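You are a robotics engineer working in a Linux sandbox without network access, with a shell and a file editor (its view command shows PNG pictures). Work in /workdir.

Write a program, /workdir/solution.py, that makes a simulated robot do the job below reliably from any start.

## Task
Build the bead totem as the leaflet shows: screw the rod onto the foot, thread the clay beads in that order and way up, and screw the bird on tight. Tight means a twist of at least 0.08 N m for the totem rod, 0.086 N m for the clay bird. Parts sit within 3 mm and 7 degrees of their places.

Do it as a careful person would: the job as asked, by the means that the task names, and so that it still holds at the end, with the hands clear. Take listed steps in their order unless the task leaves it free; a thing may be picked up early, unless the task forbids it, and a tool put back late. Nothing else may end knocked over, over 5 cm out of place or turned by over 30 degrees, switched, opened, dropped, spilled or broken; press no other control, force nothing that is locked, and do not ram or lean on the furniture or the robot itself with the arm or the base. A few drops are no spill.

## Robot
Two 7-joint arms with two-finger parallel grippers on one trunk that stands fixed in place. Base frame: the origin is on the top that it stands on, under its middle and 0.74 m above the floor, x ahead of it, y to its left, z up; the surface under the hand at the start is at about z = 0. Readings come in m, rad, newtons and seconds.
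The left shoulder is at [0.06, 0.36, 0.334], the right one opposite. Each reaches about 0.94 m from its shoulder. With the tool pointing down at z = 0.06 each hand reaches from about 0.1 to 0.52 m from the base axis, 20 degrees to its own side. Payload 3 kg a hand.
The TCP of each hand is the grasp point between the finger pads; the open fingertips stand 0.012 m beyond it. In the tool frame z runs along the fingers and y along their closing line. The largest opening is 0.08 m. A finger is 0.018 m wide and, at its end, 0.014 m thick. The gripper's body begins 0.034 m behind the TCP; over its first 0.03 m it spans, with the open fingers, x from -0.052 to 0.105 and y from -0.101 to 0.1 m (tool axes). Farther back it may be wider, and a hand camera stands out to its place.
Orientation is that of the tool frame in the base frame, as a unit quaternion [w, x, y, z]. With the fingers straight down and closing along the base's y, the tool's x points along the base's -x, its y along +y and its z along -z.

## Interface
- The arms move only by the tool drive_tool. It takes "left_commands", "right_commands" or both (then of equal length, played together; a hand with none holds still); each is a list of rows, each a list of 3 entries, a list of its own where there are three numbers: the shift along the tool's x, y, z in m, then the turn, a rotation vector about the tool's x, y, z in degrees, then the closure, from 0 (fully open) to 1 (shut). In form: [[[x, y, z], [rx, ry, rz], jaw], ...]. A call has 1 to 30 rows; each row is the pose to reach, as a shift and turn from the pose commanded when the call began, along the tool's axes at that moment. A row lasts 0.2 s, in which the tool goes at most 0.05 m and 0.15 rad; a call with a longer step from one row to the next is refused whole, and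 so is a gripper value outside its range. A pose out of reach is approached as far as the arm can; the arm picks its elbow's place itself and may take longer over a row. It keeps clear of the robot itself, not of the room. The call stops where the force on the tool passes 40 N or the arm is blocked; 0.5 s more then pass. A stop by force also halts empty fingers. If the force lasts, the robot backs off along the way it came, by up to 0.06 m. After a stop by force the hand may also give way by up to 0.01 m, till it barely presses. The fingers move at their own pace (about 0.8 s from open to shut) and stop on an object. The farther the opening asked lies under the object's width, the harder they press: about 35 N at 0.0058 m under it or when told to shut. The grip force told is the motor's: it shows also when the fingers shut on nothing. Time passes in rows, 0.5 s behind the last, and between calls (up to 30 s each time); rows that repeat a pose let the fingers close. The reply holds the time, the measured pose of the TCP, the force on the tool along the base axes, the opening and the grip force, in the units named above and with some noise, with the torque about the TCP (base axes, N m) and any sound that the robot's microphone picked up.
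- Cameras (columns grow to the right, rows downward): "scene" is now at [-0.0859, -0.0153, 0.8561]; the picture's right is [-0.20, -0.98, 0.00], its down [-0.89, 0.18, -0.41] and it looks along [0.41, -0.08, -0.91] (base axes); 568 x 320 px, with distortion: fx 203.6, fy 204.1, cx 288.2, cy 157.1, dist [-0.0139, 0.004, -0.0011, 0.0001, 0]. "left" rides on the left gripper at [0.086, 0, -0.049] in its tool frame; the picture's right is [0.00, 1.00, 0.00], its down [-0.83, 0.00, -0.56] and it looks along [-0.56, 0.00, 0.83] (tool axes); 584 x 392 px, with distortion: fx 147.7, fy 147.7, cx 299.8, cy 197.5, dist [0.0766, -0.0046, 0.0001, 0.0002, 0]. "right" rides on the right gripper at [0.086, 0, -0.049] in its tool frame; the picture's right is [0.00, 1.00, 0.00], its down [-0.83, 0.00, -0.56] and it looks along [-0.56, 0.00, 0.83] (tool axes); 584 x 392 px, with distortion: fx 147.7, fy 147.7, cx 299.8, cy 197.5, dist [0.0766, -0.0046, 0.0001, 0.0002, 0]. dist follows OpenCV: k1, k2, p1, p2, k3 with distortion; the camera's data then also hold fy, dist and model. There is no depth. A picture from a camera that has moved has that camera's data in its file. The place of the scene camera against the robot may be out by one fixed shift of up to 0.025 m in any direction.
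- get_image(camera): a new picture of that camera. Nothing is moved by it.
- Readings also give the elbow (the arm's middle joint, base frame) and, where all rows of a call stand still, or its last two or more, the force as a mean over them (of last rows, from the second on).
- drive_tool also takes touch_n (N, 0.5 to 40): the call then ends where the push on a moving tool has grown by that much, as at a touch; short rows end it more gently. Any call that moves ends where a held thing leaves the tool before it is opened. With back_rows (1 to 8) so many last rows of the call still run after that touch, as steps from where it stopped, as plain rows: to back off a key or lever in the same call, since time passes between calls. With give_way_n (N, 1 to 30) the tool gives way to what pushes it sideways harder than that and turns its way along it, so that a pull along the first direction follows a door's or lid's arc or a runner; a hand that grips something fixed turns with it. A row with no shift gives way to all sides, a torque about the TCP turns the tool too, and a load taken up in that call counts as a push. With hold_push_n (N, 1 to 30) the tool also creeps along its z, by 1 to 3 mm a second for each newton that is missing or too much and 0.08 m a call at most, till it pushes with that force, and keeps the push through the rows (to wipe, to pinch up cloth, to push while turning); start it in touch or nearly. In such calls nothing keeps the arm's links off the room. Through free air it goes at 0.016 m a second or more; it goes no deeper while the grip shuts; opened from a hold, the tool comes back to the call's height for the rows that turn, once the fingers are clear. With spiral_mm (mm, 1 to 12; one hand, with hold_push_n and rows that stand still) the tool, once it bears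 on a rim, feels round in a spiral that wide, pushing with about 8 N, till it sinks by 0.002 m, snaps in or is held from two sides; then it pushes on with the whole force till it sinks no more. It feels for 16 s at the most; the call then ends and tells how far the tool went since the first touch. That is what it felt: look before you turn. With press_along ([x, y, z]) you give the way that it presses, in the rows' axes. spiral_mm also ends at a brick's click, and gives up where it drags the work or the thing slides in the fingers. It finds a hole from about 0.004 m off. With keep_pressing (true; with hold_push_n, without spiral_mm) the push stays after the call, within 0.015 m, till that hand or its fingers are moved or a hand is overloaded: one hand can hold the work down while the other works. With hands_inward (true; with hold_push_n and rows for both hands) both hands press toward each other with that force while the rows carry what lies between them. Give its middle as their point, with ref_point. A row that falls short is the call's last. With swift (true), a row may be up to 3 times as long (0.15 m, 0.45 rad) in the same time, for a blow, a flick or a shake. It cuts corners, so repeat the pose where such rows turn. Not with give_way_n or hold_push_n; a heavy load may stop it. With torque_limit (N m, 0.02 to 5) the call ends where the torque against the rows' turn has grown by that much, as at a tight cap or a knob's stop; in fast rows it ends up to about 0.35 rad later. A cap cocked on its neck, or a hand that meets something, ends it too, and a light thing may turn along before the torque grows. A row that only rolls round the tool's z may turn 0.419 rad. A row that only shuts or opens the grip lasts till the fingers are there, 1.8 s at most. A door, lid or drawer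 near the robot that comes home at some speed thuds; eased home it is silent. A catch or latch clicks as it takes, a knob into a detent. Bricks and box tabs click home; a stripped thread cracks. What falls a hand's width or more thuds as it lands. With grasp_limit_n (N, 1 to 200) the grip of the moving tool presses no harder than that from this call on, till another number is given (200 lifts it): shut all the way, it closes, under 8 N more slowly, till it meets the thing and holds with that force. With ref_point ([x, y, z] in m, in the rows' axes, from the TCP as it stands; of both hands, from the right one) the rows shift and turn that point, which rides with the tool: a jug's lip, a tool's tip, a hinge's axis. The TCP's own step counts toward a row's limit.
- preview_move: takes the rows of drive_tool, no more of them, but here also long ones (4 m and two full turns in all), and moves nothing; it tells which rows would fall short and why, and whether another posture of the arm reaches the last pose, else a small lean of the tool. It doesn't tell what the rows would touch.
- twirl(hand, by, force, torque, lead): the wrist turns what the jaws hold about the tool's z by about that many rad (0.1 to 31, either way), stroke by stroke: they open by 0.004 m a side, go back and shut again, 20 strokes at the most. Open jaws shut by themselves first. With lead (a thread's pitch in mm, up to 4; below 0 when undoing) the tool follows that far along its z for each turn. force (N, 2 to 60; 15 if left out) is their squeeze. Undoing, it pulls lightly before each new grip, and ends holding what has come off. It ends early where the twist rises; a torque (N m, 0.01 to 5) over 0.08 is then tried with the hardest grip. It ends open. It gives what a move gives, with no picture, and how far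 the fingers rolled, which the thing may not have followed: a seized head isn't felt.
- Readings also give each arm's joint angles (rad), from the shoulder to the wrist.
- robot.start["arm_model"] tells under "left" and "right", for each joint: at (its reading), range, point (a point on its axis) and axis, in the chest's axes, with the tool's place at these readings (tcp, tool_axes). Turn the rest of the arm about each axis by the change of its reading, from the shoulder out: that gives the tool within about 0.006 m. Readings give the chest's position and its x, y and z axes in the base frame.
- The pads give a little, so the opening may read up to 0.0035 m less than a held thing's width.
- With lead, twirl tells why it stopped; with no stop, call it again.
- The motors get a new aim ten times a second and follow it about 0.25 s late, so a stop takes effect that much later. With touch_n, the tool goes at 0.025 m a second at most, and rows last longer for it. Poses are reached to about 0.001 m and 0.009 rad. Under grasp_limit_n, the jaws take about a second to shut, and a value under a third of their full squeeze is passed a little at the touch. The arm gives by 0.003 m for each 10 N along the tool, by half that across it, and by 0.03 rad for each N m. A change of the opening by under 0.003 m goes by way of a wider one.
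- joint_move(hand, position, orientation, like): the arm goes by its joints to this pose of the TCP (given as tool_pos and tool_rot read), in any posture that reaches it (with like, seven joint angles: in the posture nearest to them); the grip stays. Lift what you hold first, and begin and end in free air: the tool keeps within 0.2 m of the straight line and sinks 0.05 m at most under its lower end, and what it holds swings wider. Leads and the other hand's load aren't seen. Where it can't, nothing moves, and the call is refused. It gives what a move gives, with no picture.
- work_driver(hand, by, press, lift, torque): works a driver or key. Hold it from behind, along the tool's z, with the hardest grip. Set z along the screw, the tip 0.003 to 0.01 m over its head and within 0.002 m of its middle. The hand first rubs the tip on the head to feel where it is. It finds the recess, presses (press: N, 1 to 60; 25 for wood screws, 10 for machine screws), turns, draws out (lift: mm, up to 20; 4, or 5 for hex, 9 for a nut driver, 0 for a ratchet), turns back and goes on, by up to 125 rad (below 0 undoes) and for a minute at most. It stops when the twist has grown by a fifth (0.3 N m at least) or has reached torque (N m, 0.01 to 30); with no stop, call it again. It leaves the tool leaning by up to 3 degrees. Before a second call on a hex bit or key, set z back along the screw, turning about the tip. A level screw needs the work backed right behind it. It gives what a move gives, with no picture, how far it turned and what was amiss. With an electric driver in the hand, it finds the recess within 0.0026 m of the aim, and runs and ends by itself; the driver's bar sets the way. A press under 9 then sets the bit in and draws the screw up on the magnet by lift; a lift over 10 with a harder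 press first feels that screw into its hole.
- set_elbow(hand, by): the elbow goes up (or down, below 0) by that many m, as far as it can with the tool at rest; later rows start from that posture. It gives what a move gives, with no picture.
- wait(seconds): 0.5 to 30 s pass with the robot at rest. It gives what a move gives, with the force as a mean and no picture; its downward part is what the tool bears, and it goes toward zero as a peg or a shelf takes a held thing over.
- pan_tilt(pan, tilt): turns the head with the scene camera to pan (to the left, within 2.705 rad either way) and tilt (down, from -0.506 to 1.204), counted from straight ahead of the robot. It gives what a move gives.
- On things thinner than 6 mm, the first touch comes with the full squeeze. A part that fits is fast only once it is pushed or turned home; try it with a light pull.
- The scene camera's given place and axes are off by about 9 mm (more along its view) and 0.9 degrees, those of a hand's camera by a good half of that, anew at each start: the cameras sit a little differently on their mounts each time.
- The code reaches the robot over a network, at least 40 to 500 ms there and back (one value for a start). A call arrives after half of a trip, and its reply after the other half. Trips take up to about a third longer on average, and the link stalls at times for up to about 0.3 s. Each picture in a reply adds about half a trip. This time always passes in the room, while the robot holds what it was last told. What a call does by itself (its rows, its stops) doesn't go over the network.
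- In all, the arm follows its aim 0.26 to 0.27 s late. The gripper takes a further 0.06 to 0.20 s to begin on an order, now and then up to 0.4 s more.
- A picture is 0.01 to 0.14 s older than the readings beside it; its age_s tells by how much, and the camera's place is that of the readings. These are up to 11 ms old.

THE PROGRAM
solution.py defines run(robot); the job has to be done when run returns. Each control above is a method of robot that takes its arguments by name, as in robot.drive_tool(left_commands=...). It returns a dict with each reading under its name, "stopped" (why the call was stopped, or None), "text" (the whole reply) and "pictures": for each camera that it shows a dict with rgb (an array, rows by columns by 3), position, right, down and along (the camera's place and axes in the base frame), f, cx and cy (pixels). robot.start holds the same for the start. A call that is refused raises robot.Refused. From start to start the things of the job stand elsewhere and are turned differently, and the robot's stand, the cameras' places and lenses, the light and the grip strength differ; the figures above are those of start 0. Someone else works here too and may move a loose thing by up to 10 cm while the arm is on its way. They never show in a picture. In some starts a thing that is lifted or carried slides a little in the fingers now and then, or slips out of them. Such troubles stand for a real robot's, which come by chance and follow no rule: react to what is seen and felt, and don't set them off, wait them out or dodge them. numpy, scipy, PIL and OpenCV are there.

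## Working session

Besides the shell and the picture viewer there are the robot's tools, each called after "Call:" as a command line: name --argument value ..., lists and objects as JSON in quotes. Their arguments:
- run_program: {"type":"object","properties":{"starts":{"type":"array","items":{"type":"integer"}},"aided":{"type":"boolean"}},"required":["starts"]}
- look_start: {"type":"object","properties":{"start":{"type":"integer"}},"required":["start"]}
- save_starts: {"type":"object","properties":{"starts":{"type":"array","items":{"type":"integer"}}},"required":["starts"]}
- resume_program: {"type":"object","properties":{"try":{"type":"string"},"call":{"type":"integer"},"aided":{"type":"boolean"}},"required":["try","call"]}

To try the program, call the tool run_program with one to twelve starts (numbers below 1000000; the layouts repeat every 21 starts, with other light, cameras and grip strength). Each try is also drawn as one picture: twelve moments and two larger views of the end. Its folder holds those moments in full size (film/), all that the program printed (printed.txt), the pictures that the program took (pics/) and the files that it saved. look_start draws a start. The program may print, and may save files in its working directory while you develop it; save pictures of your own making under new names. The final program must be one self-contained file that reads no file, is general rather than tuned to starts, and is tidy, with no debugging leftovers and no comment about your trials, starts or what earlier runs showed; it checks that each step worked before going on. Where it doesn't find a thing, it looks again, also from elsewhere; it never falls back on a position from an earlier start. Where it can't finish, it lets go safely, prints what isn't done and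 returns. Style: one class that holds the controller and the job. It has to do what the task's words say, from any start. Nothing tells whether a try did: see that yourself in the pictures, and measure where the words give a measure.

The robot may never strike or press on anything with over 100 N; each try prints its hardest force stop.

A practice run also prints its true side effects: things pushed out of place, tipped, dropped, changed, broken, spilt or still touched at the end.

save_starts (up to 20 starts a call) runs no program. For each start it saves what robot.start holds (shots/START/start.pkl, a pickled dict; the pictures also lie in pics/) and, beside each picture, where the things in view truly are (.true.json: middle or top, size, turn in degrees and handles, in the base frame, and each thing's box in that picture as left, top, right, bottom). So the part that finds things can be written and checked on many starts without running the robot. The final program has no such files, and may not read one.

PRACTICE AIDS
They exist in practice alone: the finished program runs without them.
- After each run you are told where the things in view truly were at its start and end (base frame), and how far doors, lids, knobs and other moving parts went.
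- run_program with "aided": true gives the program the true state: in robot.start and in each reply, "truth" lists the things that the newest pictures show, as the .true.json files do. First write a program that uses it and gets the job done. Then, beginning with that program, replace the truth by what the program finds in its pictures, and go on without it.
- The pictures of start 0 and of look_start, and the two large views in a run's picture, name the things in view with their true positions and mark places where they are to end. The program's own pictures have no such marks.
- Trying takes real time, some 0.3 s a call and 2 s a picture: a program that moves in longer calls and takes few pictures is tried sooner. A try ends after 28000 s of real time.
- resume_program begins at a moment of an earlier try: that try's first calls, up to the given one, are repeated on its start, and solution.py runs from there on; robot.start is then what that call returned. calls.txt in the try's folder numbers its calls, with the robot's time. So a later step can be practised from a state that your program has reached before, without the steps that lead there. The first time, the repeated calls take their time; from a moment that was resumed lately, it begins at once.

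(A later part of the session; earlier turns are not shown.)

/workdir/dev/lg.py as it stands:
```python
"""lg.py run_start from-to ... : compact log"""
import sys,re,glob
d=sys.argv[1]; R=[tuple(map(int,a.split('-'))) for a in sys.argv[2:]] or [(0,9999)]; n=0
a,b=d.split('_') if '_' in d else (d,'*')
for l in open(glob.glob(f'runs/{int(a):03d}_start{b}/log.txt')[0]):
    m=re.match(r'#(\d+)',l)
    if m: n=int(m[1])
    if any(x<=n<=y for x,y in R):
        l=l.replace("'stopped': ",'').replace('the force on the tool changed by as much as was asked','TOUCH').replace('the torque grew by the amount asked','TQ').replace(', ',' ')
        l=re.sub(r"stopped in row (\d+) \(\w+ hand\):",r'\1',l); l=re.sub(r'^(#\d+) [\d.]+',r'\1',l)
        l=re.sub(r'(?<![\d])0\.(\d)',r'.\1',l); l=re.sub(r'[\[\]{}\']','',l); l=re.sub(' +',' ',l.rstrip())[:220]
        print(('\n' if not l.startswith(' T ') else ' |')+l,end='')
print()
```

```bash
cd /workdir && cat src/6_find.py src/8_job.py src/9_run.py dev/log.py dev/devbase.py
```

```text
    # ------------------------------------------------------------------ finding things

    def table_maps(self, views, colours, z):
        """For each colour, the share of the views that show it on each cell of a level at this height."""
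        cells = self.grid(*MAP_AREA, MAP_CELL, z)
        coarse = cells[2::4, 2::4]
        counts, sums = np.zeros(cells.shape[:2], np.float32), dict.fromkeys(colours, 0)
        for view in views:
            rays = coarse - view.pose[:3, 3]
            seen = self.visible(view, coarse.reshape(-1, 3)).reshape(coarse.shape[:2])
            seen = np.float32(seen & (-rays[..., 2] > 0.4 * np.linalg.norm(rays, axis=2)))
            seen, pixels = cv2.resize(seen, counts.shape[::-1], interpolation=cv2.INTER_NEAREST), self.project(view, cells)
            counts += seen
            for colour in colours:
                sums[colour] += seen * self.sample(self.mask(view, colour), pixels)
        return cells * (1, 1, 0), {colour: total / np.maximum(counts, 1.5) for colour, total in sums.items()}

    def blobs(self, cells, shares, radius):
        """The spots round which the map shows a patch of this radius, the clearest first."""
        steps = np.arange(-int(radius / MAP_CELL) - 7, int(radius / MAP_CELL) + 8) * MAP_CELL
        distance = np.hypot(*np.meshgrid(steps, steps))
        inside, ring = distance < radius, abs(distance - radius - 0.011) < 0.005
        score = cv2.filter2D(shares, -1, inside / inside.sum() - ring / ring.sum())
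        if "foot" in self.places:
            score *= self.from_foot(cells) < WORK_RANGE
        peaks = (score == ndimage.maximum_filter(score, 15)) & (score > 0.15)
        return cells[peaks][np.argsort(-score[peaks])]

    def others(self, name):
        """The beads and the bird, as far as they may hide this thing."""
        things = {**self.places, **{part: self.seat(part) for part in self.mounted}}
        things.update({held[0]: self.tool(hand) @ held[1] for hand, held in self.held.items() if held})
        return [(other, pose) for other, pose in things.items() if other not in (name, "foot", "rod")]

    def showing(self, views, name, pose, share=0.85):
        """The nearest views that show this share of a thing."""
        corners = self.apply(pose, np.vstack(self.shapes[name])[::5])
        seen = [view for view in views if self.visible(view, corners, self.others(name)).mean() > share]
        return sorted(seen, key=lambda view: np.linalg.norm(view.pose[:3, 3] - pose[:3, 3]))[:6]

    def nearby(self, step, count):
        """Level shifts of so many steps to each side."""
        return step * self.grid((-count, count + 1), (-count, count + 1), 1.0).reshape(-1, 3)

    def refine(self, views, name, pose, step=0.0012):
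        """The score and the pose of a thing that rests near this pose."""
        pose = self.match(views, name, [pose], self.nearby(step, 4))[1]
        turn = 0.15 * (name in YAW_CHOICES or abs(pose[2, 2]) < 0.99)
        fitted = self.fit(views, name, pose, self.frame(pose[:3, 3]), (0.004, 0.004, 0.0007, 0, 0, turn))
        return self.match(views, name, [fitted])[0], self.at_height(fitted, pose[2, 3])

    def turned_round(self, name, pose):
        """The pose in all its turns about the vertical that look different."""
        yaws = YAW_CHOICES.get(name, [0]) if abs(pose[2, 2]) > 0.99 else range(0, 360, 2 if name == "rod" else 15)
        return np.array([self.frame(turn=yaw * UP) @ pose for yaw in np.radians(yaws)])

    def identify(self, views, name, spot, stance):
        """The score and pose with which a part, resting in this stance, matches what lies at a spot."""
        near = self.showing(views, name, self.shifted(stance, spot), 0.6)
        if not near:
            return 0, stance
        pose = self.match(near, name, self.shifted(self.turned_round(name, stance), spot), self.nearby(0.004, 1))[1]
        return self.refine(near, name, pose, 0.002)

    def find_parts(self, views, names, within=np.inf, fallen=False):
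        """Looks for parts in the views, so far from their last places at most; returns those found."""
        cells, maps = self.table_maps(views, names, 0.016)
        found = []
        for name in names:
            stances = [np.eye(4)] + [self.frame(HOLDER_TOP * UP)] * (name == "rod")
            if fallen:
                stances += [self.resting(name, self.frame(turn=(*turn, 0))) for turn in np.radians(FALLEN.get(name, [(0, 90)]))]
            spots = self.blobs(cells, maps[name], 0.016 if name == "bird" else self.radius(name))
            spots = spots[np.linalg.norm(spots - self.places.get(name, np.eye(4))[:3, 3], axis=1) < within]
            matches = [self.identify(views, name, spot, stance) for spot in spots[:4] for stance in stances]
            score, pose = max(matches, key=lambda match: match[0] + 0.02 * (match[1][2, 2] > 0.99), default=(0, None))
            if score > LEAST_SCORE[name]:
                self.places[name] = pose
                found.append(name)
        return found

    def find_leaflets(self, views):
        """The leaflets stand where paper meets the table along a line of their width."""
        self.leaflets = []
        cells, maps = self.table_maps(views, ("paper", "table"), 0.0)
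        steps = np.arange(-104, 105) * MAP_CELL
        x, y = np.meshgrid(steps, steps, indexing="ij")
        yaws, scores = np.radians(np.arange(-20, 21, 2)), []
        for yaw in yaws:
            deep, wide = x * np.cos(yaw) + y * np.sin(yaw), abs(y * np.cos(yaw) - x * np.sin(yaw)) - LEAFLET_WIDTH / 2
            face, front = (abs(deep - 0.012) < 0.012) & (wide < 0), (abs(deep + 0.012) < 0.012) & (wide < 0)
            ends = (abs(deep - 0.012) < 0.012) & (abs(wide - 0.02) < 0.02)
            scores.append(cv2.filter2D(maps["paper"], -1, (1.0 * face - front - ends) / face.sum())
                          * cv2.filter2D(maps["table"], -1, front / front.sum()))
        scores, found = np.array(scores), []
        while scores.max() > 0.25:
            turn, row, column = np.unravel_index(scores.argmax(), scores.shape)
            pose = self.frame(cells[row, column], yaws[turn] * UP)
            found.append(self.fit(views, "leaflet", pose, pose, (0.01, 0.02, 0, 0, 0, 0.04), reaches=(6, 3)))
            scores[:, abs(cells[..., 1] - pose[1, 3]) < LEAFLET_WIDTH] = 0
        self.leaflets = found

    def find_clutter(self, views):
        """All else that lies on the table is taken to be somewhat taller than it is wide."""
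        cells, maps = self.table_maps(views, ("table",), 0.005)
        patches = ndimage.label(ndimage.binary_opening(ndimage.binary_closing(maps["table"] > 0.35), iterations=3))[0]
        table = patches == np.bincount(patches.ravel())[1:].argmax() + 1
        islands, count = ndimage.label(ndimage.binary_fill_holes(table) & ~table)
        self.clutter, columns = np.zeros((0, 4)), []
        for label in range(1, count + 1):
            points = cells[islands == label]
            points = points[(self.room_distance(points) > 0.012) & (self.from_foot(points) < WORK_RANGE)]
            if len(points) > 25:
                first, second, third, _ = cv2.boxPoints(cv2.minAreaRect(np.float32(1000 * points[:, :2]))) / 1000
                across, along = sorted([second - first, third - second], key=np.linalg.norm)
                width, length = np.linalg.norm(across) + MAP_CELL, np.linalg.norm(along) + MAP_CELL
                for share in np.linspace(-0.5, 0.5, int(1.5 * length / width + 0.3)) * (1 - width / length):
                    columns.append((*((first + third) / 2 + share * along), 0.6 * width, 1.3 * width))
        self.clutter = np.array(columns).reshape(-1, 4)

    def survey(self, scatter=0.0):
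        """Views of the whole table from both hands."""
        views = []
        for hand in HANDS:
            self.park(OTHER[hand])
            for x, y, z, *angles in SURVEY:
                place = self.random.normal((x, SIDE[hand] * y, z), (scatter, scatter, 0))
                pose = self.pointing(place, *np.radians(angles) * (SIDE[hand], 1))
                if self.enter(self.rate_routes(hand, [[pose]], FULL_OPENING, count=40)):
                    views.append(self.look(hand))
            self.park(hand)
        return views

    def take_stock(self):
        """Raises the hands, finds how their cameras sit, and finds all that stands on the table."""
        for hand in HANDS:
            self.move(hand, self.at_height(self.tool(hand), 0.37))
        views = []
        for scatter in (0, 0.03, 0.06):
            views += self.survey(scatter)
            calibrated = [self.calibrate(hand, [view for view in views if view.hand == hand]) for hand in HANDS]
            self.find_leaflets(views)
            self.find_parts(views, ("foot", *PARTS))
            if all(calibrated) and self.leaflets and len(self.places) > len(PARTS):
                break
        self.require("foot" in self.places, "the foot is nowhere to be seen")
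        self.find_clutter(views)

    def look_round(self, spot, height):
        """Views of a spot from three sides, with the hand at least so high."""
        views = []
        for side in (60, 180, 300):
            poses = [[self.shifted(self.pointing((*spot[:2], z), yaw, tilt), out * np.array([np.cos(yaw), np.sin(yaw), 0]))]
                     for z in (height, 0.3) for yaw in np.radians([side - 30, side, side + 30])
                     for out, tilt in ((0.08, 0), (0.03, 0.25))]
            ways = [way for hand in HANDS for way in self.rate_routes(hand, poses, FULL_OPENING, count=16)]
            for way in ways:
                way.cost += 15 * way.route[0, 2, 3]
            way = self.enter(ways)
            if way:
                views.append(self.look(way.hand))
        for hand in HANDS:
            self.park(hand)
        return views

    def seek(self, name):
        """Looks for a part round its last place, then all over the table; tells whether it was found."""
        def shown_by(views, within):
            self.find_parts(views, [other for other in self.places if other != name], 0.15)
            return bool(self.find_parts(views, [name], within, fallen=True))

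        if name in self.places and shown_by(self.look_round(self.places[name][:3, 3], self.height(name) + 0.08), 0.3):
            return True
        return shown_by(self.survey(0.03), np.inf) or shown_by(self.survey(0.06), np.inf)

    def notice_changes(self, view):
        """Looks for the things that the view does not show in their places; tells whether any were moved."""
        before = dict(self.places)
        missed = [name for name, pose in before.items()
                  if self.match([view], name, [pose], self.nearby(0.0015, 2))[0] < LEAST_SCORE[name]]
        return any(np.linalg.norm((self.places[name] - before[name])[:3, 3]) > 0.01
                   for name in self.find_parts([view], missed, 0.13))

    # ------------------------------------------------------------------ the job

    @staticmethod
    def require(condition, setback):
        if not condition:
            raise RuntimeError(setback)

    def is_seated(self, views, name):
        """Whether the views show a part in its place on the totem."""
        shifts = np.vstack([self.nearby(0.002, 1) + rise * UP for rise in np.arange(-3, 4) * 0.001])
        poses, mark = self.seat(name) @ self.turned_round(name, np.eye(4)), LANDMARKS.get(name, name)
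        return self.match(views, mark, poses, shifts)[0] > 0.85 * LEAST_SCORE[mark]

    def check_seat(self, hand, name):
        """Makes sure that the part sits on the totem, if need be by looking from other sides."""
        if not self.is_seated([self.look(hand)], name):
            self.mounted.append(name)
            views = self.look_round(self.places["foot"][:3, 3], 0.3)
            self.find_parts(views, ["foot"], 0.15)
            self.mounted.pop()
            self.require(self.is_seated(views, name), f"the {name} is not seen on the totem")
        self.mounted.append(name)

    def free_hands(self):
        """Sets down what is still held, and takes both hands out of the way."""
        for hand in sorted(HANDS, key=lambda hand: not self.held[hand]):
            for _ in range(3):
                if self.held[hand] and self.opening(hand) > EMPTY_OPENING:
                    self.attempt(self.set_down, hand)
            if self.held[hand]:
                self.require(self.opening(hand) <= EMPTY_OPENING, f"the {hand} hand cannot put its part down")
                self.places[self.held[hand][0]] = self.taken_from
            if self.jaw[hand]:
                self.let_go(hand, FULL_OPENING)
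            self.park(hand)

    def attempt(self, step, *arguments):
        try:
            step(*arguments)
        except (RuntimeError, self.robot.Refused) as setback:
            print(f"Setback: {setback}.")

    def add(self, name):
        """Picks a part up and mounts it. One that cannot be mounted from that grip stays in the hand."""
        hand, ready = self.pick(name)
        if ready:
            (self.thread if name in BEADS else self.screw)(hand)
            self.check_seat(hand, name)

    def build(self):
        self.take_stock()
        for name in PARTS:
            for count in range(ATTEMPTS):
                if count or name not in self.places:
                    self.require(self.seek(name), f"the {name} is nowhere to be seen")
                self.attempt(self.add, name)
                self.free_hands()
                if name in self.mounted:
                    break
            self.require(name in self.mounted, f"the {name} would not go on")

    def run(self):
        self.attempt(self.build)
        undone = [f"the {name} is not on the totem" for name in PARTS if name not in self.mounted]
        undone += [f"the {name} is not screwed tight" for name in self.loose]
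        print(f"Not done: {'; '.join(undone)}." if undone else "The totem is built.")


def run(robot):
    TotemBuilder(robot).run()
class Dev(DevBase):
    def make_view(s, hand, pic):
        s.ncall += 1; who = [f.name for f in traceback.extract_stack()[-5:-2]]
        s.save(pic, hand, {'survey': 'sv'}.get(who[-1], getattr(s, 'cur', '') + '_' + (who[-2] + '0' if who[-1] == 'approach' else who[-1]).replace('_', '')))
        return super().make_view(hand, pic)
    def add(s, name): s.cur = name; s.log('==== ADD', name, 'cpu', round(time.process_time())); return super().add(name)
    def attempt(s, step, *a):
        try: step(*a)
        except (RuntimeError, s.robot.Refused) as e: s.log('SETBACK', e); print(s.ncall, e)
    def refine(s, views, name, pose, step=0.0012):
        sc, p = super().refine(views, name, pose, step)
        if sc > .45 or traceback.extract_stack()[-2].name != 'identify': s.log('   refine', name, len(views), round(sc, 2), p[:3, 3], 'yaw', round(np.degrees(s.yaw_of(p))), 'tilt', round(np.degrees(s.tilt_of(p))))
        return sc, p
    def match(s, views, name, *a):
        r = super().match(views, name, *a); w = traceback.extract_stack(limit=2)[0].name
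        if w in ('check_grip', 'is_seated'): s.log('  ', w, name, round(r[0], 2), r[1][:3, 3])
        return r
    def calibrate(s, h, views):
        ok = super().calibrate(h, views); s.log('calib', h, ok, s.camera_error[h][:3, 3], s.turn_of(s.camera_error[h])); return ok
    def notice_changes(s, v):
        r = super().notice_changes(v)
        if r: s.log('MOVED'); print(s.ncall, 'moved')
        return r
    def check_grip(s, h, v):
        r = super().check_grip(h, v)
        if not r: s.log('SLID', s.held[h][1][:3, 3]); print(s.ncall, 'slid', s.held[h][0])
        return r
    def underside(s, h):
        z = super().underside(h); s.log('   under', round(z, 4)); return z
    def twist(s, h, angle, torque, **o):
        y = s.tool(h); r = super().twist(h, angle, torque, **o)
        if r or torque > .08: s.log('   TWIST', s.cur, torque, r, round(np.degrees(s.rolled(h, y)), 1), 'grip', s.now[h + '_finger_force'])
        return r

import pickle, time, traceback
class DevBase(TotemBuilder):
    def __init__(s, robot):
        if 'arm_model' not in robot.start:
            r=[[-2.86234, 2.86234], [-1.72788, 1.72788], [-2.86234, 2.86234], [0.10472, 3.03687], [-2.86234, 2.86234], [-0.57596, 3.12414], [-3.64774, 2.07694]]
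            robot.start['arm_model']={h:dict(range=r,point=[[.06,.36*SIDE[h],0]]) for h in HANDS}
        s.f = open('log.txt', 'w'); s.truth = {}; s.ncall = 0; s.seen(robot.start); s.last = {}
        np.set_printoptions(precision=4, suppress=True, linewidth=200)
        super().__init__(robot)
    def log(s, *a): print(*a, file=s.f, flush=True)
    def seen(s, r):
        for t in r.get('truth') or []:
            n = t['name'].split()[1] if t['name'].startswith(('clay', 'totem')) else t['name'] + (str(int(t['centre'][1] > .25)) if t['name'] == 'leaflet' else str(round(t['centre'][0], 2)))
            s.truth[n] = t
    def changes(s):
        for n, t in s.truth.items():
            v = (t['centre'], t['yaw'], t['tilt'])
            if n in s.last and s.last[n] != v: s.log('        T', n, *v)
            s.last[n] = v
    def command(s, control, **a):
        h = a.get('hand') or ('left' if 'left_commands' in a else 'right' if 'right_commands' in a else getattr(s, 'lh', 'left')); s.lh = h
        try: st = super().command(control, **a)
        except s.robot.Refused as e:
            s.log('  REFUSED', control, h, str(e)[:60], np.round(a.get('like', []), 2)); raise
        s.ncall += 1; r = s.now; s.seen(r)
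        ex = {k: v for k, v in r.items() if not k.startswith(('left_', 'right_', 'chest', 'head', 'truth', 'pict', 'text', 'clock', 'stopped in', 'stops so', 'hardest')) and v and 'joints allow' not in k}
        if 'stopped' in ex: ex['stopped'] = ex['stopped'].split(';')[0]
        who = '/'.join(f.name for f in traceback.extract_stack()[-5:-1] if f.name not in ('command', 'joint_line', '<genexpr>', 'run', 'build', '_run_code', '<module>', '_run_module_as_main'))
        s.log(f'#{s.ncall}', r['clock'], who, h[0], r[h + '_tool_pos'], 'F', r.get(h + '_mean force', r[h + '_force']), 'o', r[h + '_opening'], r[h + '_finger_force'], ex or '', *([r[h + '_joint angles'], np.round(a['like'], 2)] if st and 'like' in a else []))
        s.changes()
        return st
    def raw(s, cam, tag=''):
        r = s.robot.get_image(camera=cam); s.seen(r); s.ncall += 1
        s.save(r['pictures'][cam], cam, tag); s.changes()
        return r['pictures'][cam]
    def save(s, pic, cam, tag):
        pickle.dump(dict(pic=pic, cam=cam, truth=dict(s.truth), r={k: v for k, v in s.now.items() if k not in ('pictures', 'truth')}, state={k: getattr(s, k) for k in ('places', 'held', 'mounted', 'leaflets', 'clutter', 'camera_error', 'jaw')}), open(f'p{s.ncall:03d}_{cam}_{tag}.pkl', 'wb'))
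    def true_pose(s, n):
        t = s.truth[n]; return s.frame((*t['centre'][:2], t['foot_top_z'][0]), np.radians(t['yaw']) * UP) @ s.frame((BIRD_OFF if n == 'bird' else 0, 0, 0))
    def true_world(s):
        s.places = {n: s.true_pose(n) for n in s.shapes if n in s.truth and n not in s.mounted}
        s.leaflets = [s.frame((*t['centre'][:2], 0), np.radians(t['yaw'] + 90) * UP) @ s.frame((-.0965, 0, 0)) for n, t in s.truth.items() if n.startswith('leaflet')]
        s.clutter = np.array([(*t['centre'][:2], max(t['size'][:2]) / 2, t['size'][2]) for n, t in s.truth.items() if n not in s.shapes and not n.startswith('leaflet')]).reshape(-1, 4)
BIRD_OFF = 0.0
```

```bash
cd /workdir && cat src/7_skills.py; cat dev/data.py
```

```text
    # ------------------------------------------------------------------ picking and setting down

    def approach(self, plan, failure):
        """Travels to the start of a planned way and looks; plans anew if something has been moved meanwhile."""
        for _ in range(4):
            way = self.enter(plan())
            self.require(way, failure)
            view = self.look(way.hand)
            if not self.notice_changes(view):
                break
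        return way, view

    def grip_choices(self, name):
        """Sets of grips as (tool poses, width, whether the part can be mounted so), the best first."""
        width, low, high, count = GRIPS[name]
        pose = self.places[name]

        def around(leans, spins, levels=((low + high) / 2,), pad=PAD):
            return [pose @ self.pointing(level * UP, spin, lean) @ self.frame(-pad)
                    for lean in np.radians(leans) for spin in np.radians(spins) for level in levels]

        tilt, down = np.degrees([self.tilt_of(pose), np.arctan2(-pose[2, 1], -pose[2, 0])])
        if tilt > 20:
            spins = down + np.arange(0, 360 if tilt > 170 else 1, 30)
            levels = (0.075, 0.095, 0.115) if name == "rod" else ((low + high) / 2,)
            for lean, side in ((-27, 1), (48, -1), (-20, 1), (40, -1), (-10, 1), (0, 1), (20, -1), (0, -1), (20, 1)):
                grips = around([lean + side * tilt], spins + 90 - 90 * side, levels, 1.7 * PAD)
                yield grips, 0.058 if name == "bird" else width, False
            return
        square, oblique = np.arange(count) * 360 / count, np.arange(0, 360, 11.25)
        yield around([0], square), width, True
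        for leans in ([15, -15], [30, -25, 42]):
            yield around(leans, square), width, name in BEADS
        if name == "bird":
            yield around([0, 20, 35, 48, 57], oblique[abs(oblique % 180 - 90) > 20], [high], 2.3 * PAD), 0.05, False
        else:
            yield around([0, 15, -15, 30, -25, 42], oblique), 2 * self.radius(name), name in PROFILES

    def gripping_route(self, grip):
        """The tool poses clear above a grip and at it, raised as far as the fingertips need."""
        tips = self.apply(grip, [(x, 0, 0.012) for x in (-0.009, 0.009)])
        grip = self.shifted(grip, max(0, 0.002 - tips[:, 2].min()) * UP)
        return [grip @ self.frame((0, 0, 0.05 / grip[2, 2])), grip]

    def ways_to_grip(self, name):
        """The ways of either hand to a part, as upright as there is room for."""
        ways = []
        mounting = {hand: self.mounting_cost(hand, name) for hand in HANDS}
        for rank, (grips, width, final) in enumerate(self.grip_choices(name)):
            routes = [self.gripping_route(grip) for grip in grips]
            opening = min(FULL_OPENING, width + 0.02)
            for hand in HANDS:
                for way in self.rate_routes(hand, routes, opening, skip=(name,), count=max(10, min(40, 400 // len(routes)))):
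                    way.cost += 1.5 * rank + (mounting[hand] if final else 12 if name == "rod" else 5)
                    way.opening, way.final = opening, final
                    ways.append(way)
            if sum(way.cost < 3 + 1.5 * rank for way in ways) > 4:
                break
        return ways

    def pick(self, name):
        """Picks a part up from the table; tells with which hand and whether it can be mounted so."""
        way, view = self.approach(lambda: self.ways_to_grip(name), f"no hand reaches the {name}")
        hand, mark = way.hand, LANDMARKS.get(name, name)
        near, grip = np.linalg.inv(self.places[name]) @ way.route
        score, pose = self.refine([view], mark, self.places[name])
        self.require(score > LEAST_SCORE[mark], f"the {name} is not where it was")
        self.jaw[hand] = 1 - way.opening / FULL_OPENING
        self.move(hand, pose @ self.between(near, grip, 0.1))
        stopped = self.move(hand, pose @ grip, touch_n=5)
        if not stopped:
            pose = self.fit([view, self.look(hand)], mark, pose, np.eye(4), (0.002, 0.002, 0.0007, 0, 0, 0))
            self.settle(hand, pose @ grip, 0.001 if name in BEADS else 0.0005)
            self.set_jaw(hand, 0, CARRY_N)
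            in_hand = np.linalg.inv(self.tool(hand)) @ pose
            in_hand[1, 3] *= not way.final
            misfit = way.final and abs(self.opening(hand) - GRIPS[name][0]) > 0.005
            stopped = misfit or self.opening(hand) < EMPTY_OPENING or self.move(hand, pose @ near, 0.05)
        if stopped:
            self.set_jaw(hand, way.opening)
            self.move(hand, way.route[0])
        self.require(not stopped, f"the {name} did not come up with the hand")
        self.held[hand], self.taken_from = (name, in_hand), self.places.pop(name)
        return hand, self.check_grip(hand, self.look(hand)) and way.final

    def check_grip(self, hand, view):
        """Tells whether the held part still sits as it was gripped; if it has slid, notes how it sits now."""
        name, grip = self.held[hand]
        self.require(self.opening(hand) > EMPTY_OPENING, f"the {name} slipped out of the fingers")
        tool, mark = self.tool(hand), LANDMARKS.get(name, name)
        pads, drops = tool @ self.frame(PAD), np.arange(-3, 29)[:, None] * -0.0005 * UP
        swung = [self.varied(tool @ grip, pads, (0, 0, 0, 0, angle, 0)) for angle in np.radians(np.arange(-15, 16))]
        score, pose = self.match([view], mark, swung, drops)
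        kept = score < 0.32 or self.match([view], mark, [tool @ grip], drops[:7])[0] > 0.7 * score
        if kept:
            pose = tool @ grip
        if name == "rod":
            pose = self.fit([view], mark, pose, pads, (0, 0, 0, 0.004, 0.01, 0))
        self.held[hand] = name, np.linalg.inv(tool) @ pose
        return kept

    def ways_to_set_down(self, hand):
        """The ways to stand the held part on a free spot where it is easy to grip, as upright as the hand can."""
        name, grip = self.held[hand]
        spots = self.grid((0.2, 0.47), (-0.45, 0.3), 0.02).reshape(-1, 3)
        room = np.min([self.room_distance(spots) - 0.06, self.from_foot(spots) - 0.16, 0.48 - self.from_foot(spots),
                       *(np.linalg.norm(spots[:, :2] - shoulder, axis=1) - 0.28 for shoulder in self.shoulders.values())], 0)
        upright = self.lean_of(np.linalg.inv(grip))
        for limit in np.radians([100, 57, 48, 42, 35, 28, 22, 15, 0]):
            downs = [self.resting(name, self.pointing(UP, spin, np.clip(upright, -limit, limit)) @ grip, spot) @ np.linalg.inv(grip)
                     for spot in spots[np.argsort(-room)[:16:3]] for spin in np.arange(12) * np.pi / 6]
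            ways = self.rate_routes(hand, [[self.shifted(down, 0.05 * UP), down, down @ self.frame((0, 0, -0.06))]
                                           for down in downs], FULL_OPENING, skip=("load",))
            if ways:
                break
        return ways

    def set_down(self, hand):
        """Lowers the held part onto the table until it touches, and lets go."""
        name = self.held[hand][0]
        for _ in range(2):
            way, view = self.approach(lambda: self.ways_to_set_down(hand), f"there is no room to set the {name} down")
            if self.check_grip(hand, view):
                break
        _, down, drawn_back = way.route
        self.move(hand, self.shifted(down, 0.02 * UP))
        self.move(hand, self.shifted(down, -0.006 * UP), 0.008, touch_n=2.5)
        self.places[name] = self.tool(hand) @ self.held[hand][1]
        self.let_go(hand, FULL_OPENING)
        self.move(hand, drawn_back)

    def let_go(self, hand, opening):
        self.set_jaw(hand, opening)
        self.held[hand] = None

    # ------------------------------------------------------------------ bringing a part to the totem

    def ways_to_mount(self, hand):
        """The ways in which a hand can bring what it holds to its seat; a bead as near to it as there is room."""
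        name, ways = self.held[hand][0], []
        for rank, gap in enumerate(RELEASE_GAPS):
            routes = [self.threading_route(hand, gap, spin) if name in BEADS else self.screwing_route(hand, spin)
                      for spin in np.arange(32) * np.pi / 16]
            for way in self.rate_routes(hand, routes, min(FULL_OPENING, GRIPS[name][0] + 0.02),
                                        skip=("totem", "foot", "load"), count=16):
                way.cost += 2.5 * rank + 0.7 * bool(way.index * GRIPS[name][3] % 32 and name in BEADS)
                way.gap = gap
                ways.append(way)
            if any(way.cost < 3.5 + 2.5 * rank for way in ways):
                break
        return ways

    def mounting_cost(self, hand, name):
        """How awkward it would be for this hand to mount a part, gripped from above."""
        self.held[hand] = name, np.linalg.inv(self.pointing((np.mean(GRIPS[name][1:3]) + PAD[2]) * UP, 0))
        costs = [way.cost for way in self.ways_to_mount(hand)]
        self.held[hand] = None
        return min(costs, default=10)

    def on_axis(self, hand, z, spin=None):
        """The tool pose that holds its part upright on the totem's axis with the underside at z."""
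        grip = self.held[hand][1]
        spin = self.yaw_of(self.tool(hand) @ grip) if spin is None else spin
        return self.frame((*self.places["foot"][:2, 3], z), spin * UP) @ np.linalg.inv(grip)

    def underside(self, hand):
        return (self.tool(hand) @ self.held[hand][1])[2, 3]

    def aim(self, hand, view):
        """Measures where the foot is, unless the held part hides it, and makes sure of the grip."""
        self.require(self.check_grip(hand, view), f"the {self.held[hand][0]} slid in the fingers")
        if self.showing([view], "foot", self.places["foot"], 0.4):
            score, pose = self.refine([view], "foot", self.places["foot"], 0.002)
            self.require(score > 0.3, "the foot is not where it was")
            self.places["foot"] = pose

    def carry(self, hand, top):
        """Carries the held part to just above the end of the stud or rod at this height."""
        way, view = self.approach(lambda: self.ways_to_mount(hand), "the hand finds no way to the totem")
        self.aim(hand, view)
        self.move(hand, self.on_axis(hand, top + 0.012), 0.1)
        self.aim(hand, self.look(hand))
        return way

    def lift_off(self, hand, top, setback):
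        self.move(hand, self.on_axis(hand, top + 0.04), 0.04, give_way_n=1)
        raise RuntimeError(setback)

    def put_over(self, hand, step, top):
        """Lowers the held part with its hole over a step of the stud or rod. Where it catches, it feels round."""
        foot = self.places["foot"]
        for count in range(20 if step == top else 10):
            aside = 0.0008 * np.sqrt(count) * np.array([np.cos(2.4 * count), np.sin(2.4 * count), 0])
            self.places["foot"] = self.shifted(foot, aside)
            self.settle(hand, self.on_axis(hand, step + 0.003))
            self.move(hand, self.on_axis(hand, step - 0.008), 0.01, touch_n=3)
            if self.underside(hand) < step - 0.0027:
                return
        self.places["foot"] = foot
        self.lift_off(hand, top, f"the hole of the {self.held[hand][0]} was not found")

    # ------------------------------------------------------------------ threading

    def threading_route(self, hand, gap, spin=None):
        """Tool poses over the rod, on it, tilted aside, down at the bead's seat and drawn back."""
        name, grip = self.held[hand]
        _, low, high, _ = GRIPS[name]
        pads = self.apply(np.linalg.inv(grip), PAD)[2]
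        level = (max(low, pads - 0.009) + min(high, pads + 0.009)) / 2
        release = max(self.seat(name)[2, 3] + gap, 0.065 - level)
        swivel = max(ROD_TOP - 0.029 - level, release)
        entered = tilted = self.on_axis(hand, swivel, spin)
        if swivel > release:
            tilted = entered @ self.about(self.apply(grip, level * UP), (0, LOWERING_TILT - self.lean_of(entered), 0))
        lowered = self.shifted(tilted, (release - swivel) * UP)
        return [self.on_axis(hand, ROD_TOP + 0.04, spin), entered, tilted, lowered, lowered @ self.frame((0, 0, -0.06))]

    def thread(self, hand):
        """Threads the held bead and guides it down. The bead swivels in a light grip as the hand tilts."""
        name = self.held[hand][0]
        gap = self.carry(hand, ROD_TOP).gap
        self.put_over(hand, ROD_TOP, ROD_TOP)
        self.put_over(hand, ROD_SHOULDER, ROD_TOP)
        _, entered, tilted, lowered, _ = self.threading_route(hand, gap)
        self.move(hand, entered, 0.02, touch_n=10, give_way_n=1)
        if self.tool(hand)[2, 3] > entered[2, 3] + 0.005:
            self.lift_off(hand, ROD_TOP, f"the {name} stuck on the rod")
        if tilted is not entered:
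            self.set_jaw(hand, 0, PIVOT_N)
            self.move(hand, tilted, 0.06)
            self.move(hand, lowered, touch_n=10, give_way_n=1)
        self.let_go(hand, min(FULL_OPENING, GRIPS[name][0] + 0.02))
        self.move(hand, self.tool(hand) @ self.frame((0, 0, -0.06)))

    # ------------------------------------------------------------------ screwing

    def screwing_route(self, hand, spin):
        top = STUD_TOP if self.held[hand][0] == "rod" else ROD_TOP
        return [self.on_axis(hand, top + 0.04, spin)] + [self.on_axis(hand, top - 0.008, spin - turn)
                                                         for turn in (0, -0.6, 1.4, 3.3)]

    def roll(self, hand, angle, rows, sink=0.0, **options):
        """Sets the jaws, then rolls the tool round its own axis; tells why it stopped, if it did."""
        turns = np.degrees(np.linspace(0, angle, rows + 1)).tolist()
        rolls = [[[0, 0, float(sink)], [0, 0, turn], self.jaw[hand]] for turn in turns + turns[-1:]]
        return self.command("drive_tool", **{hand + "_commands": [self.row(hand, np.eye(4))] + rolls}, **options)

    def rolled(self, hand, home):
        return (self.yaw_of(home) - self.yaw_of(self.tool(hand)) + 1.5) % (2 * np.pi) - 1.5

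    def twist(self, hand, angle, torque, **options):
        """Grips hard and turns, giving way sideways; tells whether the twist reached the torque."""
        self.jaw[hand] = 1.0
        return "torque" in (self.roll(hand, angle, 14, torque_limit=torque, grasp_limit_n=200, give_way_n=1, **options) or "")

    def stroke(self, hand, name, home, torque, angle=np.pi):
        """Twists from a fresh grip. Where the wrist is far on, it first goes back half a turn, and down with the thread."""
        back = self.rolled(hand, home) > 2.75
        home[2, 3] -= back * PITCH / 2
        self.jaw[hand] = 0.75 if name == "rod" else 0.0
        self.roll(hand, -np.pi * back, 8 if back else 1, self.tool(hand)[2, 3] - home[2, 3])
        return self.twist(hand, min(angle, np.pi - self.rolled(hand, home)), torque)

    def start_thread(self, hand, top):
        """Gives the held part half a turn under a light push, and makes sure by a light pull that it has taken."""
        weight = self.now[hand + "_mean force"][2]
        self.put_over(hand, top, top)
        name = self.held[hand][0]
        home = self.on_axis(hand, self.seat(name)[2, 3] + THREAD_LENGTH[name])
        self.twist(hand, np.pi, TIGHT_NM[0], hold_push_n=2)
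        turned = self.tool(hand)
        for lift in (0.001, 0.0018, 0.0026, 0.0036):
            self.move(hand, self.shifted(turned, lift * UP))
            if self.now[hand + "_mean force"][2] < weight - 1.8:
                self.move(hand, turned)
                return home
        return self.lift_off(hand, top, f"the thread of the {name} did not take")

    def screw(self, hand):
        """Screws the held part on by half turns, and tightens it by short slow strokes."""
        name = self.held[hand][0]
        top = STUD_TOP if name == "rod" else ROD_TOP
        self.carry(hand, top)
        home = self.start_thread(hand, top)
        end, tight, tries = home[2, 3] - THREAD_LENGTH[name], False, 0
        while not tight and tries < 3 and home[2, 3] > end - 2 * PITCH:
            if self.stroke(hand, name, home, SNUG_NM):
                tight = any(self.stroke(hand, name, home, torque, 0.4) for torque in TIGHT_NM)
                tries += 1
        if not tight or home[2, 3] > end + 2 * PITCH:
            self.loose.append(name)
        self.let_go(hand, FULL_OPENING)
        self.move(hand, self.shifted(self.tool(hand), 0.06 * UP))

"""loads saved pictures with cached calibration"""
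import sys,pickle,glob,os; sys.path.insert(0,'/workdir/dev'); sys.path.insert(0,'/workdir')
import numpy as np,cv2
np.set_printoptions(precision=2,suppress=True,linewidth=200)
RUNS=sorted(glob.glob('/workdir/runs/01[48]_*'))
def ld(f): return pickle.load(open(f,'rb'))
import solution as S, time
from types import SimpleNamespace as NS
START=ld('/workdir/shots/0/start.pkl')
X=ld('/workdir/dev/X.pkl')
def builder(r):
    cwd=os.getcwd(); os.chdir('/tmp'); s=S.DevBase(NS(start=START)); os.chdir(cwd)
    if r in X: s.camera_error={h:s.frame(x[:3],x[3:]) for h,x in X[r].items()}
    return s
def view(s,f,state=False):
    d=ld(f); s.now=d['r']; s.truth=d['truth']
    if state:
        for k,v in d['state'].items():
            if k!='camera_error' or os.path.dirname(os.path.abspath(f)) not in X: setattr(s,k,v)
    return s.make_view(d['cam'],d['pic'])
def survey(r):
    s=builder(r); return s,[view(s,f) for f in sorted(glob.glob(r+'/p*_sv.pkl'))[:12]]
def draw(s,v,items,size=(260,260),label=''):
    P=[s.project(v,s.apply(p,s.outline(v,n,p)[0])) for n,p in items]; A=P[0].clip(0,[584,392]); c=(A.min(0)+A.max(0))/2; k=.75*min(size)/np.ptp(A,axis=0).max(); m=np.array(size)/2
    im=cv2.warpAffine(v.rgb[:,:,::-1].copy(),np.array([[-k,0,m[0]+k*c[0]],[0,-k,m[1]+k*c[1]]]),size,flags=cv2.INTER_CUBIC)
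    for Q,col in zip(P,[(0,255,0),(255,255,0),(255,0,255)]):
        for u in (c-Q)*k+m: cv2.circle(im,tuple(u.round().astype(int).tolist()),0 if k<3 else 1,col,-1)
    cv2.putText(im,label,(2,12),0,.42,(0,0,0),3); cv2.putText(im,label,(2,12),0,.42,(0,255,255),1); return im
def sheet(ims,cols=6,out='/workdir/v/a.png'):
    ims=list(ims)+[ims[0]*0]*(-len(ims)%cols); cv2.imwrite(out,np.vstack([np.hstack(ims[i:i+cols]) for i in range(0,len(ims),cols)]))
```

```bash
cd /workdir; grep -h -c "" runs/019_start*/log.txt | tr '\n' ' '; echo; for s in 0 1 3 6 9 10 12 21 22 25 30 36; do echo "== $s"; awk '/==== ADD/{if(n)printf "%s:%d ",n,c; n=$3;c=0} /under/{c++} END{printf "%s:%d\n",n,c}' runs/019_start$s/log.txt; grep "T foot" runs/019_start$s/log.txt | sed -n '1p;$p' | tr -s ' ' | tr '\n' ' '; echo;  grep TWIST runs/019_start$s/log.txt | awk '{printf "%s %s %s %s g%s | ",$2,$3,substr($4,1,1),$5,$7}'; echo; done
```

```text
936 835 429 1026 819 871 1425 967 1069 1050 1228 1200 
== 0
rod:1 drum:3 ball:4 flower:5 bowl:2 barrel:3 block:2 wheel:4 cone:4 bird:2
 T foot [0.281, -0.149, 0.022] -92.0 0  T foot [0.281, -0.148, 0.022] -93.0 0 
rod 0.135 F 180.2 g19.4 | rod 0.07 T 175.0 g34.6 | rod 0.135 T 13.1 g35.0 | bird 0.135 F 180.3 g34.1 | bird 0.07 T 20.7 g35.2 | bird 0.135 F 22.8 g35.0 | bird 0.135 T 7.6 g35.2 | 
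== 1
rod:1 drum:2 ball:2 flower:2 bowl:3 barrel:2 block:2 wheel:2 cone:2 bird:2
 T foot [0.279, -0.15, 0.022] -91.0 0  T foot [0.279, -0.146, 0.022] -94.0 0 
rod 0.135 F 180.2 g21.2 | rod 0.07 T 177.4 g21.1 | rod 0.135 F 23.0 g21.1 | rod 0.135 F 22.8 g20.8 | rod 0.135 F 22.9 g20.8 | rod 0.11 F 22.9 g21.2 | rod 0.095 T 4.9 g20.5 | bird 0.135 F 180.5 g20.8 | bird 0.07 T 16.8 g21.0 | bird 0.135 F 22.7 g21.2 | bird 0.135 T 19.7 g20.8 | 
== 3
rod:1 drum:3 ball:6 flower:2 bowl:3 barrel:6 block:2 wheel:3 cone:3 bird:14
 T foot [0.28, 0.051, 0.022] -91.0 0  T foot [0.28, 0.05, 0.022] -91.0 0 
rod 0.135 F 180.4 g20.9 | rod 0.07 T 170.4 g35.7 | rod 0.135 T 9.9 g35.5 | bird 0.135 F 180.2 g35.0 | bird 0.07 T 106.7 g36.1 | bird 0.135 F 23.0 g35.8 | bird 0.135 T 14.2 g35.8 | 
== 6
rod:2 drum:3 ball:6 flower:4 flower:2 bowl:2 barrel:2 block:11 wheel:2 cone:11 bird:0 bird:2
 T foot [0.229, -0.102, 0.022] -89.0 0  T foot [0.23, -0.101, 0.022] -90.0 0 
rod 0.135 F 180.3 g22.3 | rod 0.07 T 169.2 g22.4 | rod 0.135 F 22.8 g22.2 | rod 0.135 F 22.8 g22.4 | rod 0.135 F 22.9 g21.9 | rod 0.11 F 23.0 g21.8 | rod 0.095 T 3.1 g22.1 | bird 0.135 F 180.5 g22.0 | bird 0.07 T 16.2 g22.2 | bird 0.135 F 22.5 g21.9 | bird 0.135 T 17.7 g22.1 | 
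== 9
rod:2 drum:2 ball:4 flower:11 flower:6 bowl:6 barrel:2 block:6 wheel:2 cone:2 bird:0 bird:2
 T foot [0.281, -0.101, 0.022] -91.0 0  T foot [0.28, -0.1, 0.022] -92.0 0 
rod 0.135 F 180.5 g19.4 | rod 0.07 T 168.3 g24.1 | rod 0.135 F 22.9 g24.0 | rod 0.135 F 23.1 g24.0 | rod 0.135 F 22.9 g24.3 | rod 0.11 F 22.6 g23.8 | rod 0.095 T 2.8 g23.8 | bird 0.135 F 180.4 g23.4 | bird 0.07 T 94.0 g23.4 | bird 0.135 F 22.8 g23.7 | bird 0.135 T 17.6 g23.9 | 
== 10
rod:1 drum:2 ball:2 flower:11
 T foot [0.279, -0.05, 0.022] -90.0 0  T foot [0.28, -0.05, 0.022] -90.0 0 
rod 0.135 F 180.4 g22.2 | rod 0.07 T 166.9 g28.0 | rod 0.135 F 22.6 g28.2 | rod 0.135 F 22.5 g28.3 | rod 0.135 F 22.4 g28.2 | rod 0.11 T 9.4 g28.2 | 
== 12
rod:1 drum:6 ball:8 flower:3 bowl:3 barrel:3 block:0 block:2 wheel:2 cone:5 bird:1
 T foot [0.229, -0.1, 0.022] -90.0 0  T foot [0.229, -0.1, 0.022] -90.0 0 
rod 0.135 F 180.4 g28.1 | rod 0.07 T 168.0 g42.3 | rod 0.135 T 9.1 g43.0 | bird 0.135 F 180.4 g39.9 | bird 0.07 T 20.4 g42.6 | bird 0.135 F 22.7 g42.9 | bird 0.135 T 7.3 g42.6 | 
== 21
rod:1 drum:0 drum:4 ball:0 ball:4 flower:2 bowl:2 barrel:2 block:0 block:0 block:0 block:0 block:0 block:0 block:0 block:0 block:0 block:0
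 T foot [0.28, -0.15, 0.022] -91.0 0  T foot [0.28, -0.149, 0.022] -91.0 0 
rod 0.135 F 180.3 g29.8 | rod 0.07 T 170.9 g39.0 | rod 0.135 T 11.7 g39.1 | 
== 22
rod:1 drum:6 ball:4 flower:0 flower:2 bowl:2 barrel:2 block:2 wheel:4 cone:2 bird:1

rod 0.135 F 180.6 g21.1 | rod 0.07 T 172.0 g43.1 | rod 0.135 T 11.1 g42.3 | bird 0.135 F 180.6 g39.7 | bird 0.07 T 15.8 g43.5 | bird 0.135 F 22.9 g43.5 | bird 0.135 T 13.9 g43.1 | 
== 25
rod:4 drum:0 drum:0 drum:5 ball:3 flower:5 bowl:3 barrel:0 barrel:5 block:0 block:5 wheel:0 wheel:2 cone:2 bird:0 bird:7 bird:1
 T foot [0.28, -0.15, 0.022] -90.0 1  T foot [0.279, -0.149, 0.022] -93.0 0 
rod 0.135 F 180.2 g26.8 | rod 0.07 T 177.7 g33.1 | rod 0.135 F 23.1 g32.9 | rod 0.135 F 22.8 g33.2 | rod 0.135 F 22.6 g32.6 | rod 0.11 T 11.4 g32.5 | bird 0.135 F 180.2 g31.5 | bird 0.135 F 180.4 g31.5 | bird 0.07 T 66.9 g33.0 | bird 0.135 F 22.4 g32.8 | bird 0.135 T 12.8 g32.6 | 
== 30
rod:3 drum:4 ball:11 ball:2 flower:5 bowl:2 barrel:3 block:2 wheel:2 cone:5 bird:0 bird:2
 T foot [0.278, -0.1, 0.022] -97.0 0  T foot [0.278, -0.1, 0.022] -97.0 0 
rod 0.135 F 180.0 g29.7 | rod 0.07 T 166.3 g29.8 | rod 0.135 F 22.8 g29.9 | rod 0.135 F 22.9 g30.1 | rod 0.135 F 23.1 g29.6 | rod 0.11 T 1.4 g29.8 | bird 0.135 F 180.4 g29.2 | bird 0.07 T 23.9 g29.4 | bird 0.135 F 22.7 g30.2 | bird 0.135 T 8.4 g30.0 | 
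== 36
rod:1 drum:3 ball:3 flower:8 bowl:2 barrel:3 block:0 block:0 block:0 block:0 block:0 block:0 block:0 block:0 block:0 block:0
 T foot [0.279, -0.1, 0.022] -90.0 0  T foot [0.28, -0.101, 0.022] -90.0 0 
rod 0.135 F 180.2 g22.6 | rod 0.07 T 167.4 g43.3 | rod 0.135 T 7.2 g42.6 | 
```

```bash
cd /workdir && grep -n "==== ADD" runs/019_start10/log.txt; python3 dev/lg.py 19_10 192-260 | cut -c1-200
```

```text
56:==== ADD rod cpu 8
152:==== ADD drum cpu 11
218:==== ADD ball cpu 14
291:==== ADD flower cpu 18

#192 travel r .5767 -.2742 .4451 F .5 .1 -.3 o .08 .0
#193 travel r .4662 -.7171 .5038 F .1 -.6 -.4 o .08 .3
==== ADD flower cpu 18
#194 travel l .6601 .2706 .3735 F .2 -.3 -.8 o .0798 .1
#195 travel l .3858 -.169 .2135 F -.4 .4 -.4 o .0798 .1
#196 travel l .1865 -.1793 .0641 F .1 -.5 -.6 o .0798 .1
#197 add/pick/approach/look l .1866 -.1793 .0639 F .25 -.03 -.08 o .0798 .0
 refine flower 1 .99 .1858 -.1793 0. yaw 35 tilt 0
#199 add/add/pick/move l .1858 -.1794 .0595 F -.05 .15 .0 o .0717 .0
#200 add/add/pick/move l .1857 -.1765 .0135 F -.29 .11 -.52 o .0717 .1
#201 add/add/pick/look l .1857 -.1765 .0136 F .35 -.1 .25 o .0717 .0
#203 add/pick/settle/move l .1857 -.1806 .0127 F -.04 -.02 -.21 o .0717 .1
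#204 add/pick/settle/move l .1853 -.1784 .0133 F -.08 .23 .08 o .0717 .1
#205 add/add/pick/set_jaw l .1854 -.1784 .0133 F -.06 .13 .28 o .0522 19.1
#206 add/add/pick/move l .1856 -.1793 .0631 F -.06 -.09 -.62 o .0522 19.0 | T flower .187 -.18 .058 80.0 1
#207 add/add/pick/look l .1857 -.1793 .063 F -.3 .18 -.74 o .0522 19.3
 check_grip flower .92 .1862 -.1794 .0488
 check_grip flower .88 .1858 -.1793 .0482
#209 travel l .254 -.1046 .3504 F .0 .2 -.5 o .0522 19.0 | T flower .252 -.104 .346 -148.0 18
#210 travel l .2802 -.0502 .2776 F .1 -.6 -1.1 o .0522 19.3 | T flower .279 -.049 .272 -135.0 0
#211 thread/carry/approach/look l .2804 -.0502 .277 F .05 -.27 -.54 o .0522 18.8
 check_grip flower 1.01 .2802 -.0501 .2617
 check_grip flower 1.0 .2802 -.0501 .2617
 refine foot 1 .7 .2795 -.0503 0. yaw 0 tilt 0
#213 add/thread/carry/move l .2794 -.0507 .2492 F .06 -.37 -.39 o .0522 19.1 | T flower .278 -.05 .244 -135.0 0
#214 add/thread/carry/look l .2794 -.0507 .2493 F -.11 -.19 -.57 o .0522 18.8
 check_grip flower .96 .2792 -.0506 .2335
 check_grip flower .97 .2792 -.0506 .2335
 refine foot 1 .68 .2797 -.0499 0. yaw 0 tilt 0
#216 thread/put_over/settle/move l .2796 -.0503 .2398 F .41 -.45 -.57 o .0522 18.9 | T flower .279 -.049 .235 -135.0 0
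#217 add/thread/put_over/move l .2805 -.05 .2299 F .04 .1 -.56 o .0522 18.7 | T flower .279 -.049 .225 -135.0 0
 under .2156
#218 thread/put_over/settle/move l .2796 -.0503 .2261 F -.31 .37 -.57 o .0522 18.9 | T flower .279 -.049 .221 -135.0 0
#219 add/thread/put_over/move l .2804 -.0494 .223 F 1.0 -1.4 -.1 o .0522 19.3 5 TOUCH | T flower .279 -.048 .218 -135.0 0
 under .2087
#220 thread/put_over/settle/move l .2794 -.0493 .2258 F .54 .03 -.62 o .0522 18.9 | T flower .278 -.048 .221 -135.0 0
#221 add/thread/put_over/move l .2792 -.0498 .2236 F .1 -.6 .2 o .0522 19.2 4 TOUCH | T flower .278 -.049 .218 -135.0 0
 under .2094
#222 thread/put_over/settle/move l .2802 -.0508 .2253 F .34 .04 -.72 o .0522 19.2 | T flower .279 -.05 .22 -135.0 0
#223 thread/put_over/settle/move l .2803 -.0518 .2272 F -.01 .02 -.89 o .0522 18.6 | T flower .279 -.051 .222 -135.0 0
#224 thread/put_over/settle/move l .2791 -.0516 .2258 F .04 -.06 -.79 o .0522 18.9 | T flower .278 -.051 .221 -135.0 1
#225 thread/put_over/settle/move l .2804 -.0506 .2257 F .05 .23 -.83 o .0522 18.9 | T flower .279 -.05 .221 -135.0 0
#226 add/thread/put_over/move l .2805 -.0517 .2228 F -.8 .7 -.9 o .0522 19.1 5 TOUCH | T flower .28 -.051 .218 -135.0 0
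 under .2085
#227 thread/put_over/settle/move l .2804 -.0487 .2262 F .42 -.7 -1.18 o .0522 19.2 | T flower .28 -.048 .221 -135.0 0
#228 add/thread/put_over/move l .2804 -.0495 .2227 F .2 -.9 .1 o .0522 18.5 4 TOUCH | T flower .28 -.049 .218 -135.0 0
 under .2084
#229 thread/put_over/settle/move l .2783 -.0492 .2258 F 3.04 -1.53 -1.34 o .0522 19.6 | T ball .28 -.05 .083 -98.0 0 | T flower .277 -.048 .221 -135.0 0 | T rod .279 -.05 .128 -80.0 0
#230 thread/put_over/settle/move l .2779 -.0498 .2262 F 3.34 -.39 -.8 o .0522 19.4 | T flower .277 -.049 .221 -135.0 0
#231 thread/put_over/settle/move l .2785 -.0506 .2265 F 2.57 -.3 -1.46 o .0522 19.0 | T flower .278 -.05 .221 -135.0 0 | T rod .28 -.05 .128 -80.0 0
#232 add/thread/put_over/move l .2787 -.0513 .2235 F .3 .7 -.3 o .0522 18.9 4 TOUCH | T flower .278 -.05 .218 -135.0 0
 under .2092
#233 thread/put_over/settle/move l .2814 -.0503 .2265 F -.03 .21 -.81 o .0522 19.3 | T ball .281 -.05 .083 -98.0 0 | T flower .28 -.049 .221 -135.0 0
#234 thread/put_over/settle/move l .2814 -.0514 .2263 F -.32 .12 -.6 o .0522 18.7 | T flower .28 -.05 .221 -135.0 0
#235 add/thread/put_over/move l .2821 -.0515 .223 F -.4 -.6 -.1 o .0522 18.7 4 TOUCH | T flower .281 -.051 .218 -135.0 0
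 under .2087
#236 thread/put_over/settle/move l .2794 -.0493 .2259 F .67 -2.7 -1.43 o .0522 18.8 | T ball .28 -.05 .083 -98.0 0 | T flower .278 -.048 .221 -135.0 0
#237 thread/put_over/settle/move l .2786 -.0477 .2266 F 1.61 -3.42 -.28 o .0522 19.0 | T drum .28 -.049 .059 168.0 0 | T ball .28 -.049 .084 -98.0 0 | T flower .278 -.047 .221 -135.0 0 | T rod .279 -.
#238 thread/put_over/settle/move l .2793 -.0485 .2262 F .62 -3.34 -.74 o .0522 18.7 | T drum .28 -.05 .058 168.0 0 | T ball .28 -.05 .083 -98.0 0 | T flower .278 -.048 .221 -135.0 0 | T rod .28 -.05 .
#239 add/thread/put_over/move l .2802 -.0486 .2234 F -.1 -2.7 -.1 o .0522 19.1 4 TOUCH | T flower .279 -.048 .218 -135.0 0
 under .2091
#240 thread/put_over/settle/move l .2789 -.0508 .2256 F -.06 -.13 -.35 o .0522 19.0 | T flower .278 -.05 .221 -135.0 0
#241 thread/put_over/settle/move l .2788 -.0509 .2265 F .07 .12 -.97 o .0522 19.4
#242 thread/put_over/settle/move l .2788 -.0524 .2264 F .76 .87 -.66 o .0522 19.8 | T flower .278 -.051 .221 -135.0 0
#243 add/thread/put_over/move l .2793 -.0522 .2234 F -.4 .8 .9 o .0522 18.7 4 TOUCH | T flower .278 -.051 .218 -135.0 0
 under .2091
#244 thread/put_over/settle/move l .2816 -.0497 .2263 F -.1 -.45 -.57 o .0522 18.8 | T flower .28 -.048 .221 -135.0 0
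#245 thread/put_over/settle/move l .2816 -.0497 .2263 F -.12 .11 -1.16 o .0522 18.9
#246 thread/put_over/settle/move l .2821 -.0492 .226 F -1.8 -1.82 -.68 o .0522 18.8 | T ball .281 -.05 .083 -98.0 0 | T flower .281 -.048 .221 -135.0 0
#247 add/thread/put_over/move l .2821 -.0493 .2234 F -1.1 -.9 .1 o .0522 18.8 4 TOUCH | T ball .28 -.05 .083 -98.0 0 | T flower .281 -.048 .218 -135.0 0
 under .2091
#248 thread/put_over/settle/move l .2782 -.0489 .2257 F 2.6 -1.19 -1.77 o .0522 18.9 | T flower .277 -.048 .221 -135.0 0 | T rod .279 -.05 .128 -80.0 0
#249 thread/put_over/settle/move l .2782 -.049 .2265 F 2.93 -1.36 -1.64 o .0522 18.5
#250 thread/put_over/settle/move l .2783 -.0492 .2265 F 3.43 -1.46 -.78 o .0522 19.2
#251 thread/put_over/settle/move l .2775 -.0489 .2268 F 3.53 -.72 -.57 o .0522 18.7 | T drum .279 -.05 .059 168.0 0 | T ball .28 -.05 .084 -98.0 0 | T foot .279 -.05 .022 -90.0 0
#252 add/thread/put_over/move l .2778 -.0496 .2238 F 2.5 -1.2 -.2 o .0522 18.4 4 TOUCH | T drum .28 -.05 .058 168.0 0 | T ball .28 -.05 .083 -98.0 0 | T flower .277 -.049 .219 -135.0 1
 under .2095
#253 thread/put_over/lift_off/move l .2742 -.0477 .2771 F .04 .35 -.82 o .0522 19.1 | T flower .273 -.047 .272 -135.0 0 | T rod .28 -.05 .128 -80.0 0 | T foot .28 -.05 .022 -90.0 0
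SETBACK the hole of the flower was not found
SETBACK there is no room to set the flower down
SETBACK there is no room to set the flower down
SETBACK there is no room to set the flower down
SETBACK the left hand cannot put its part down
```

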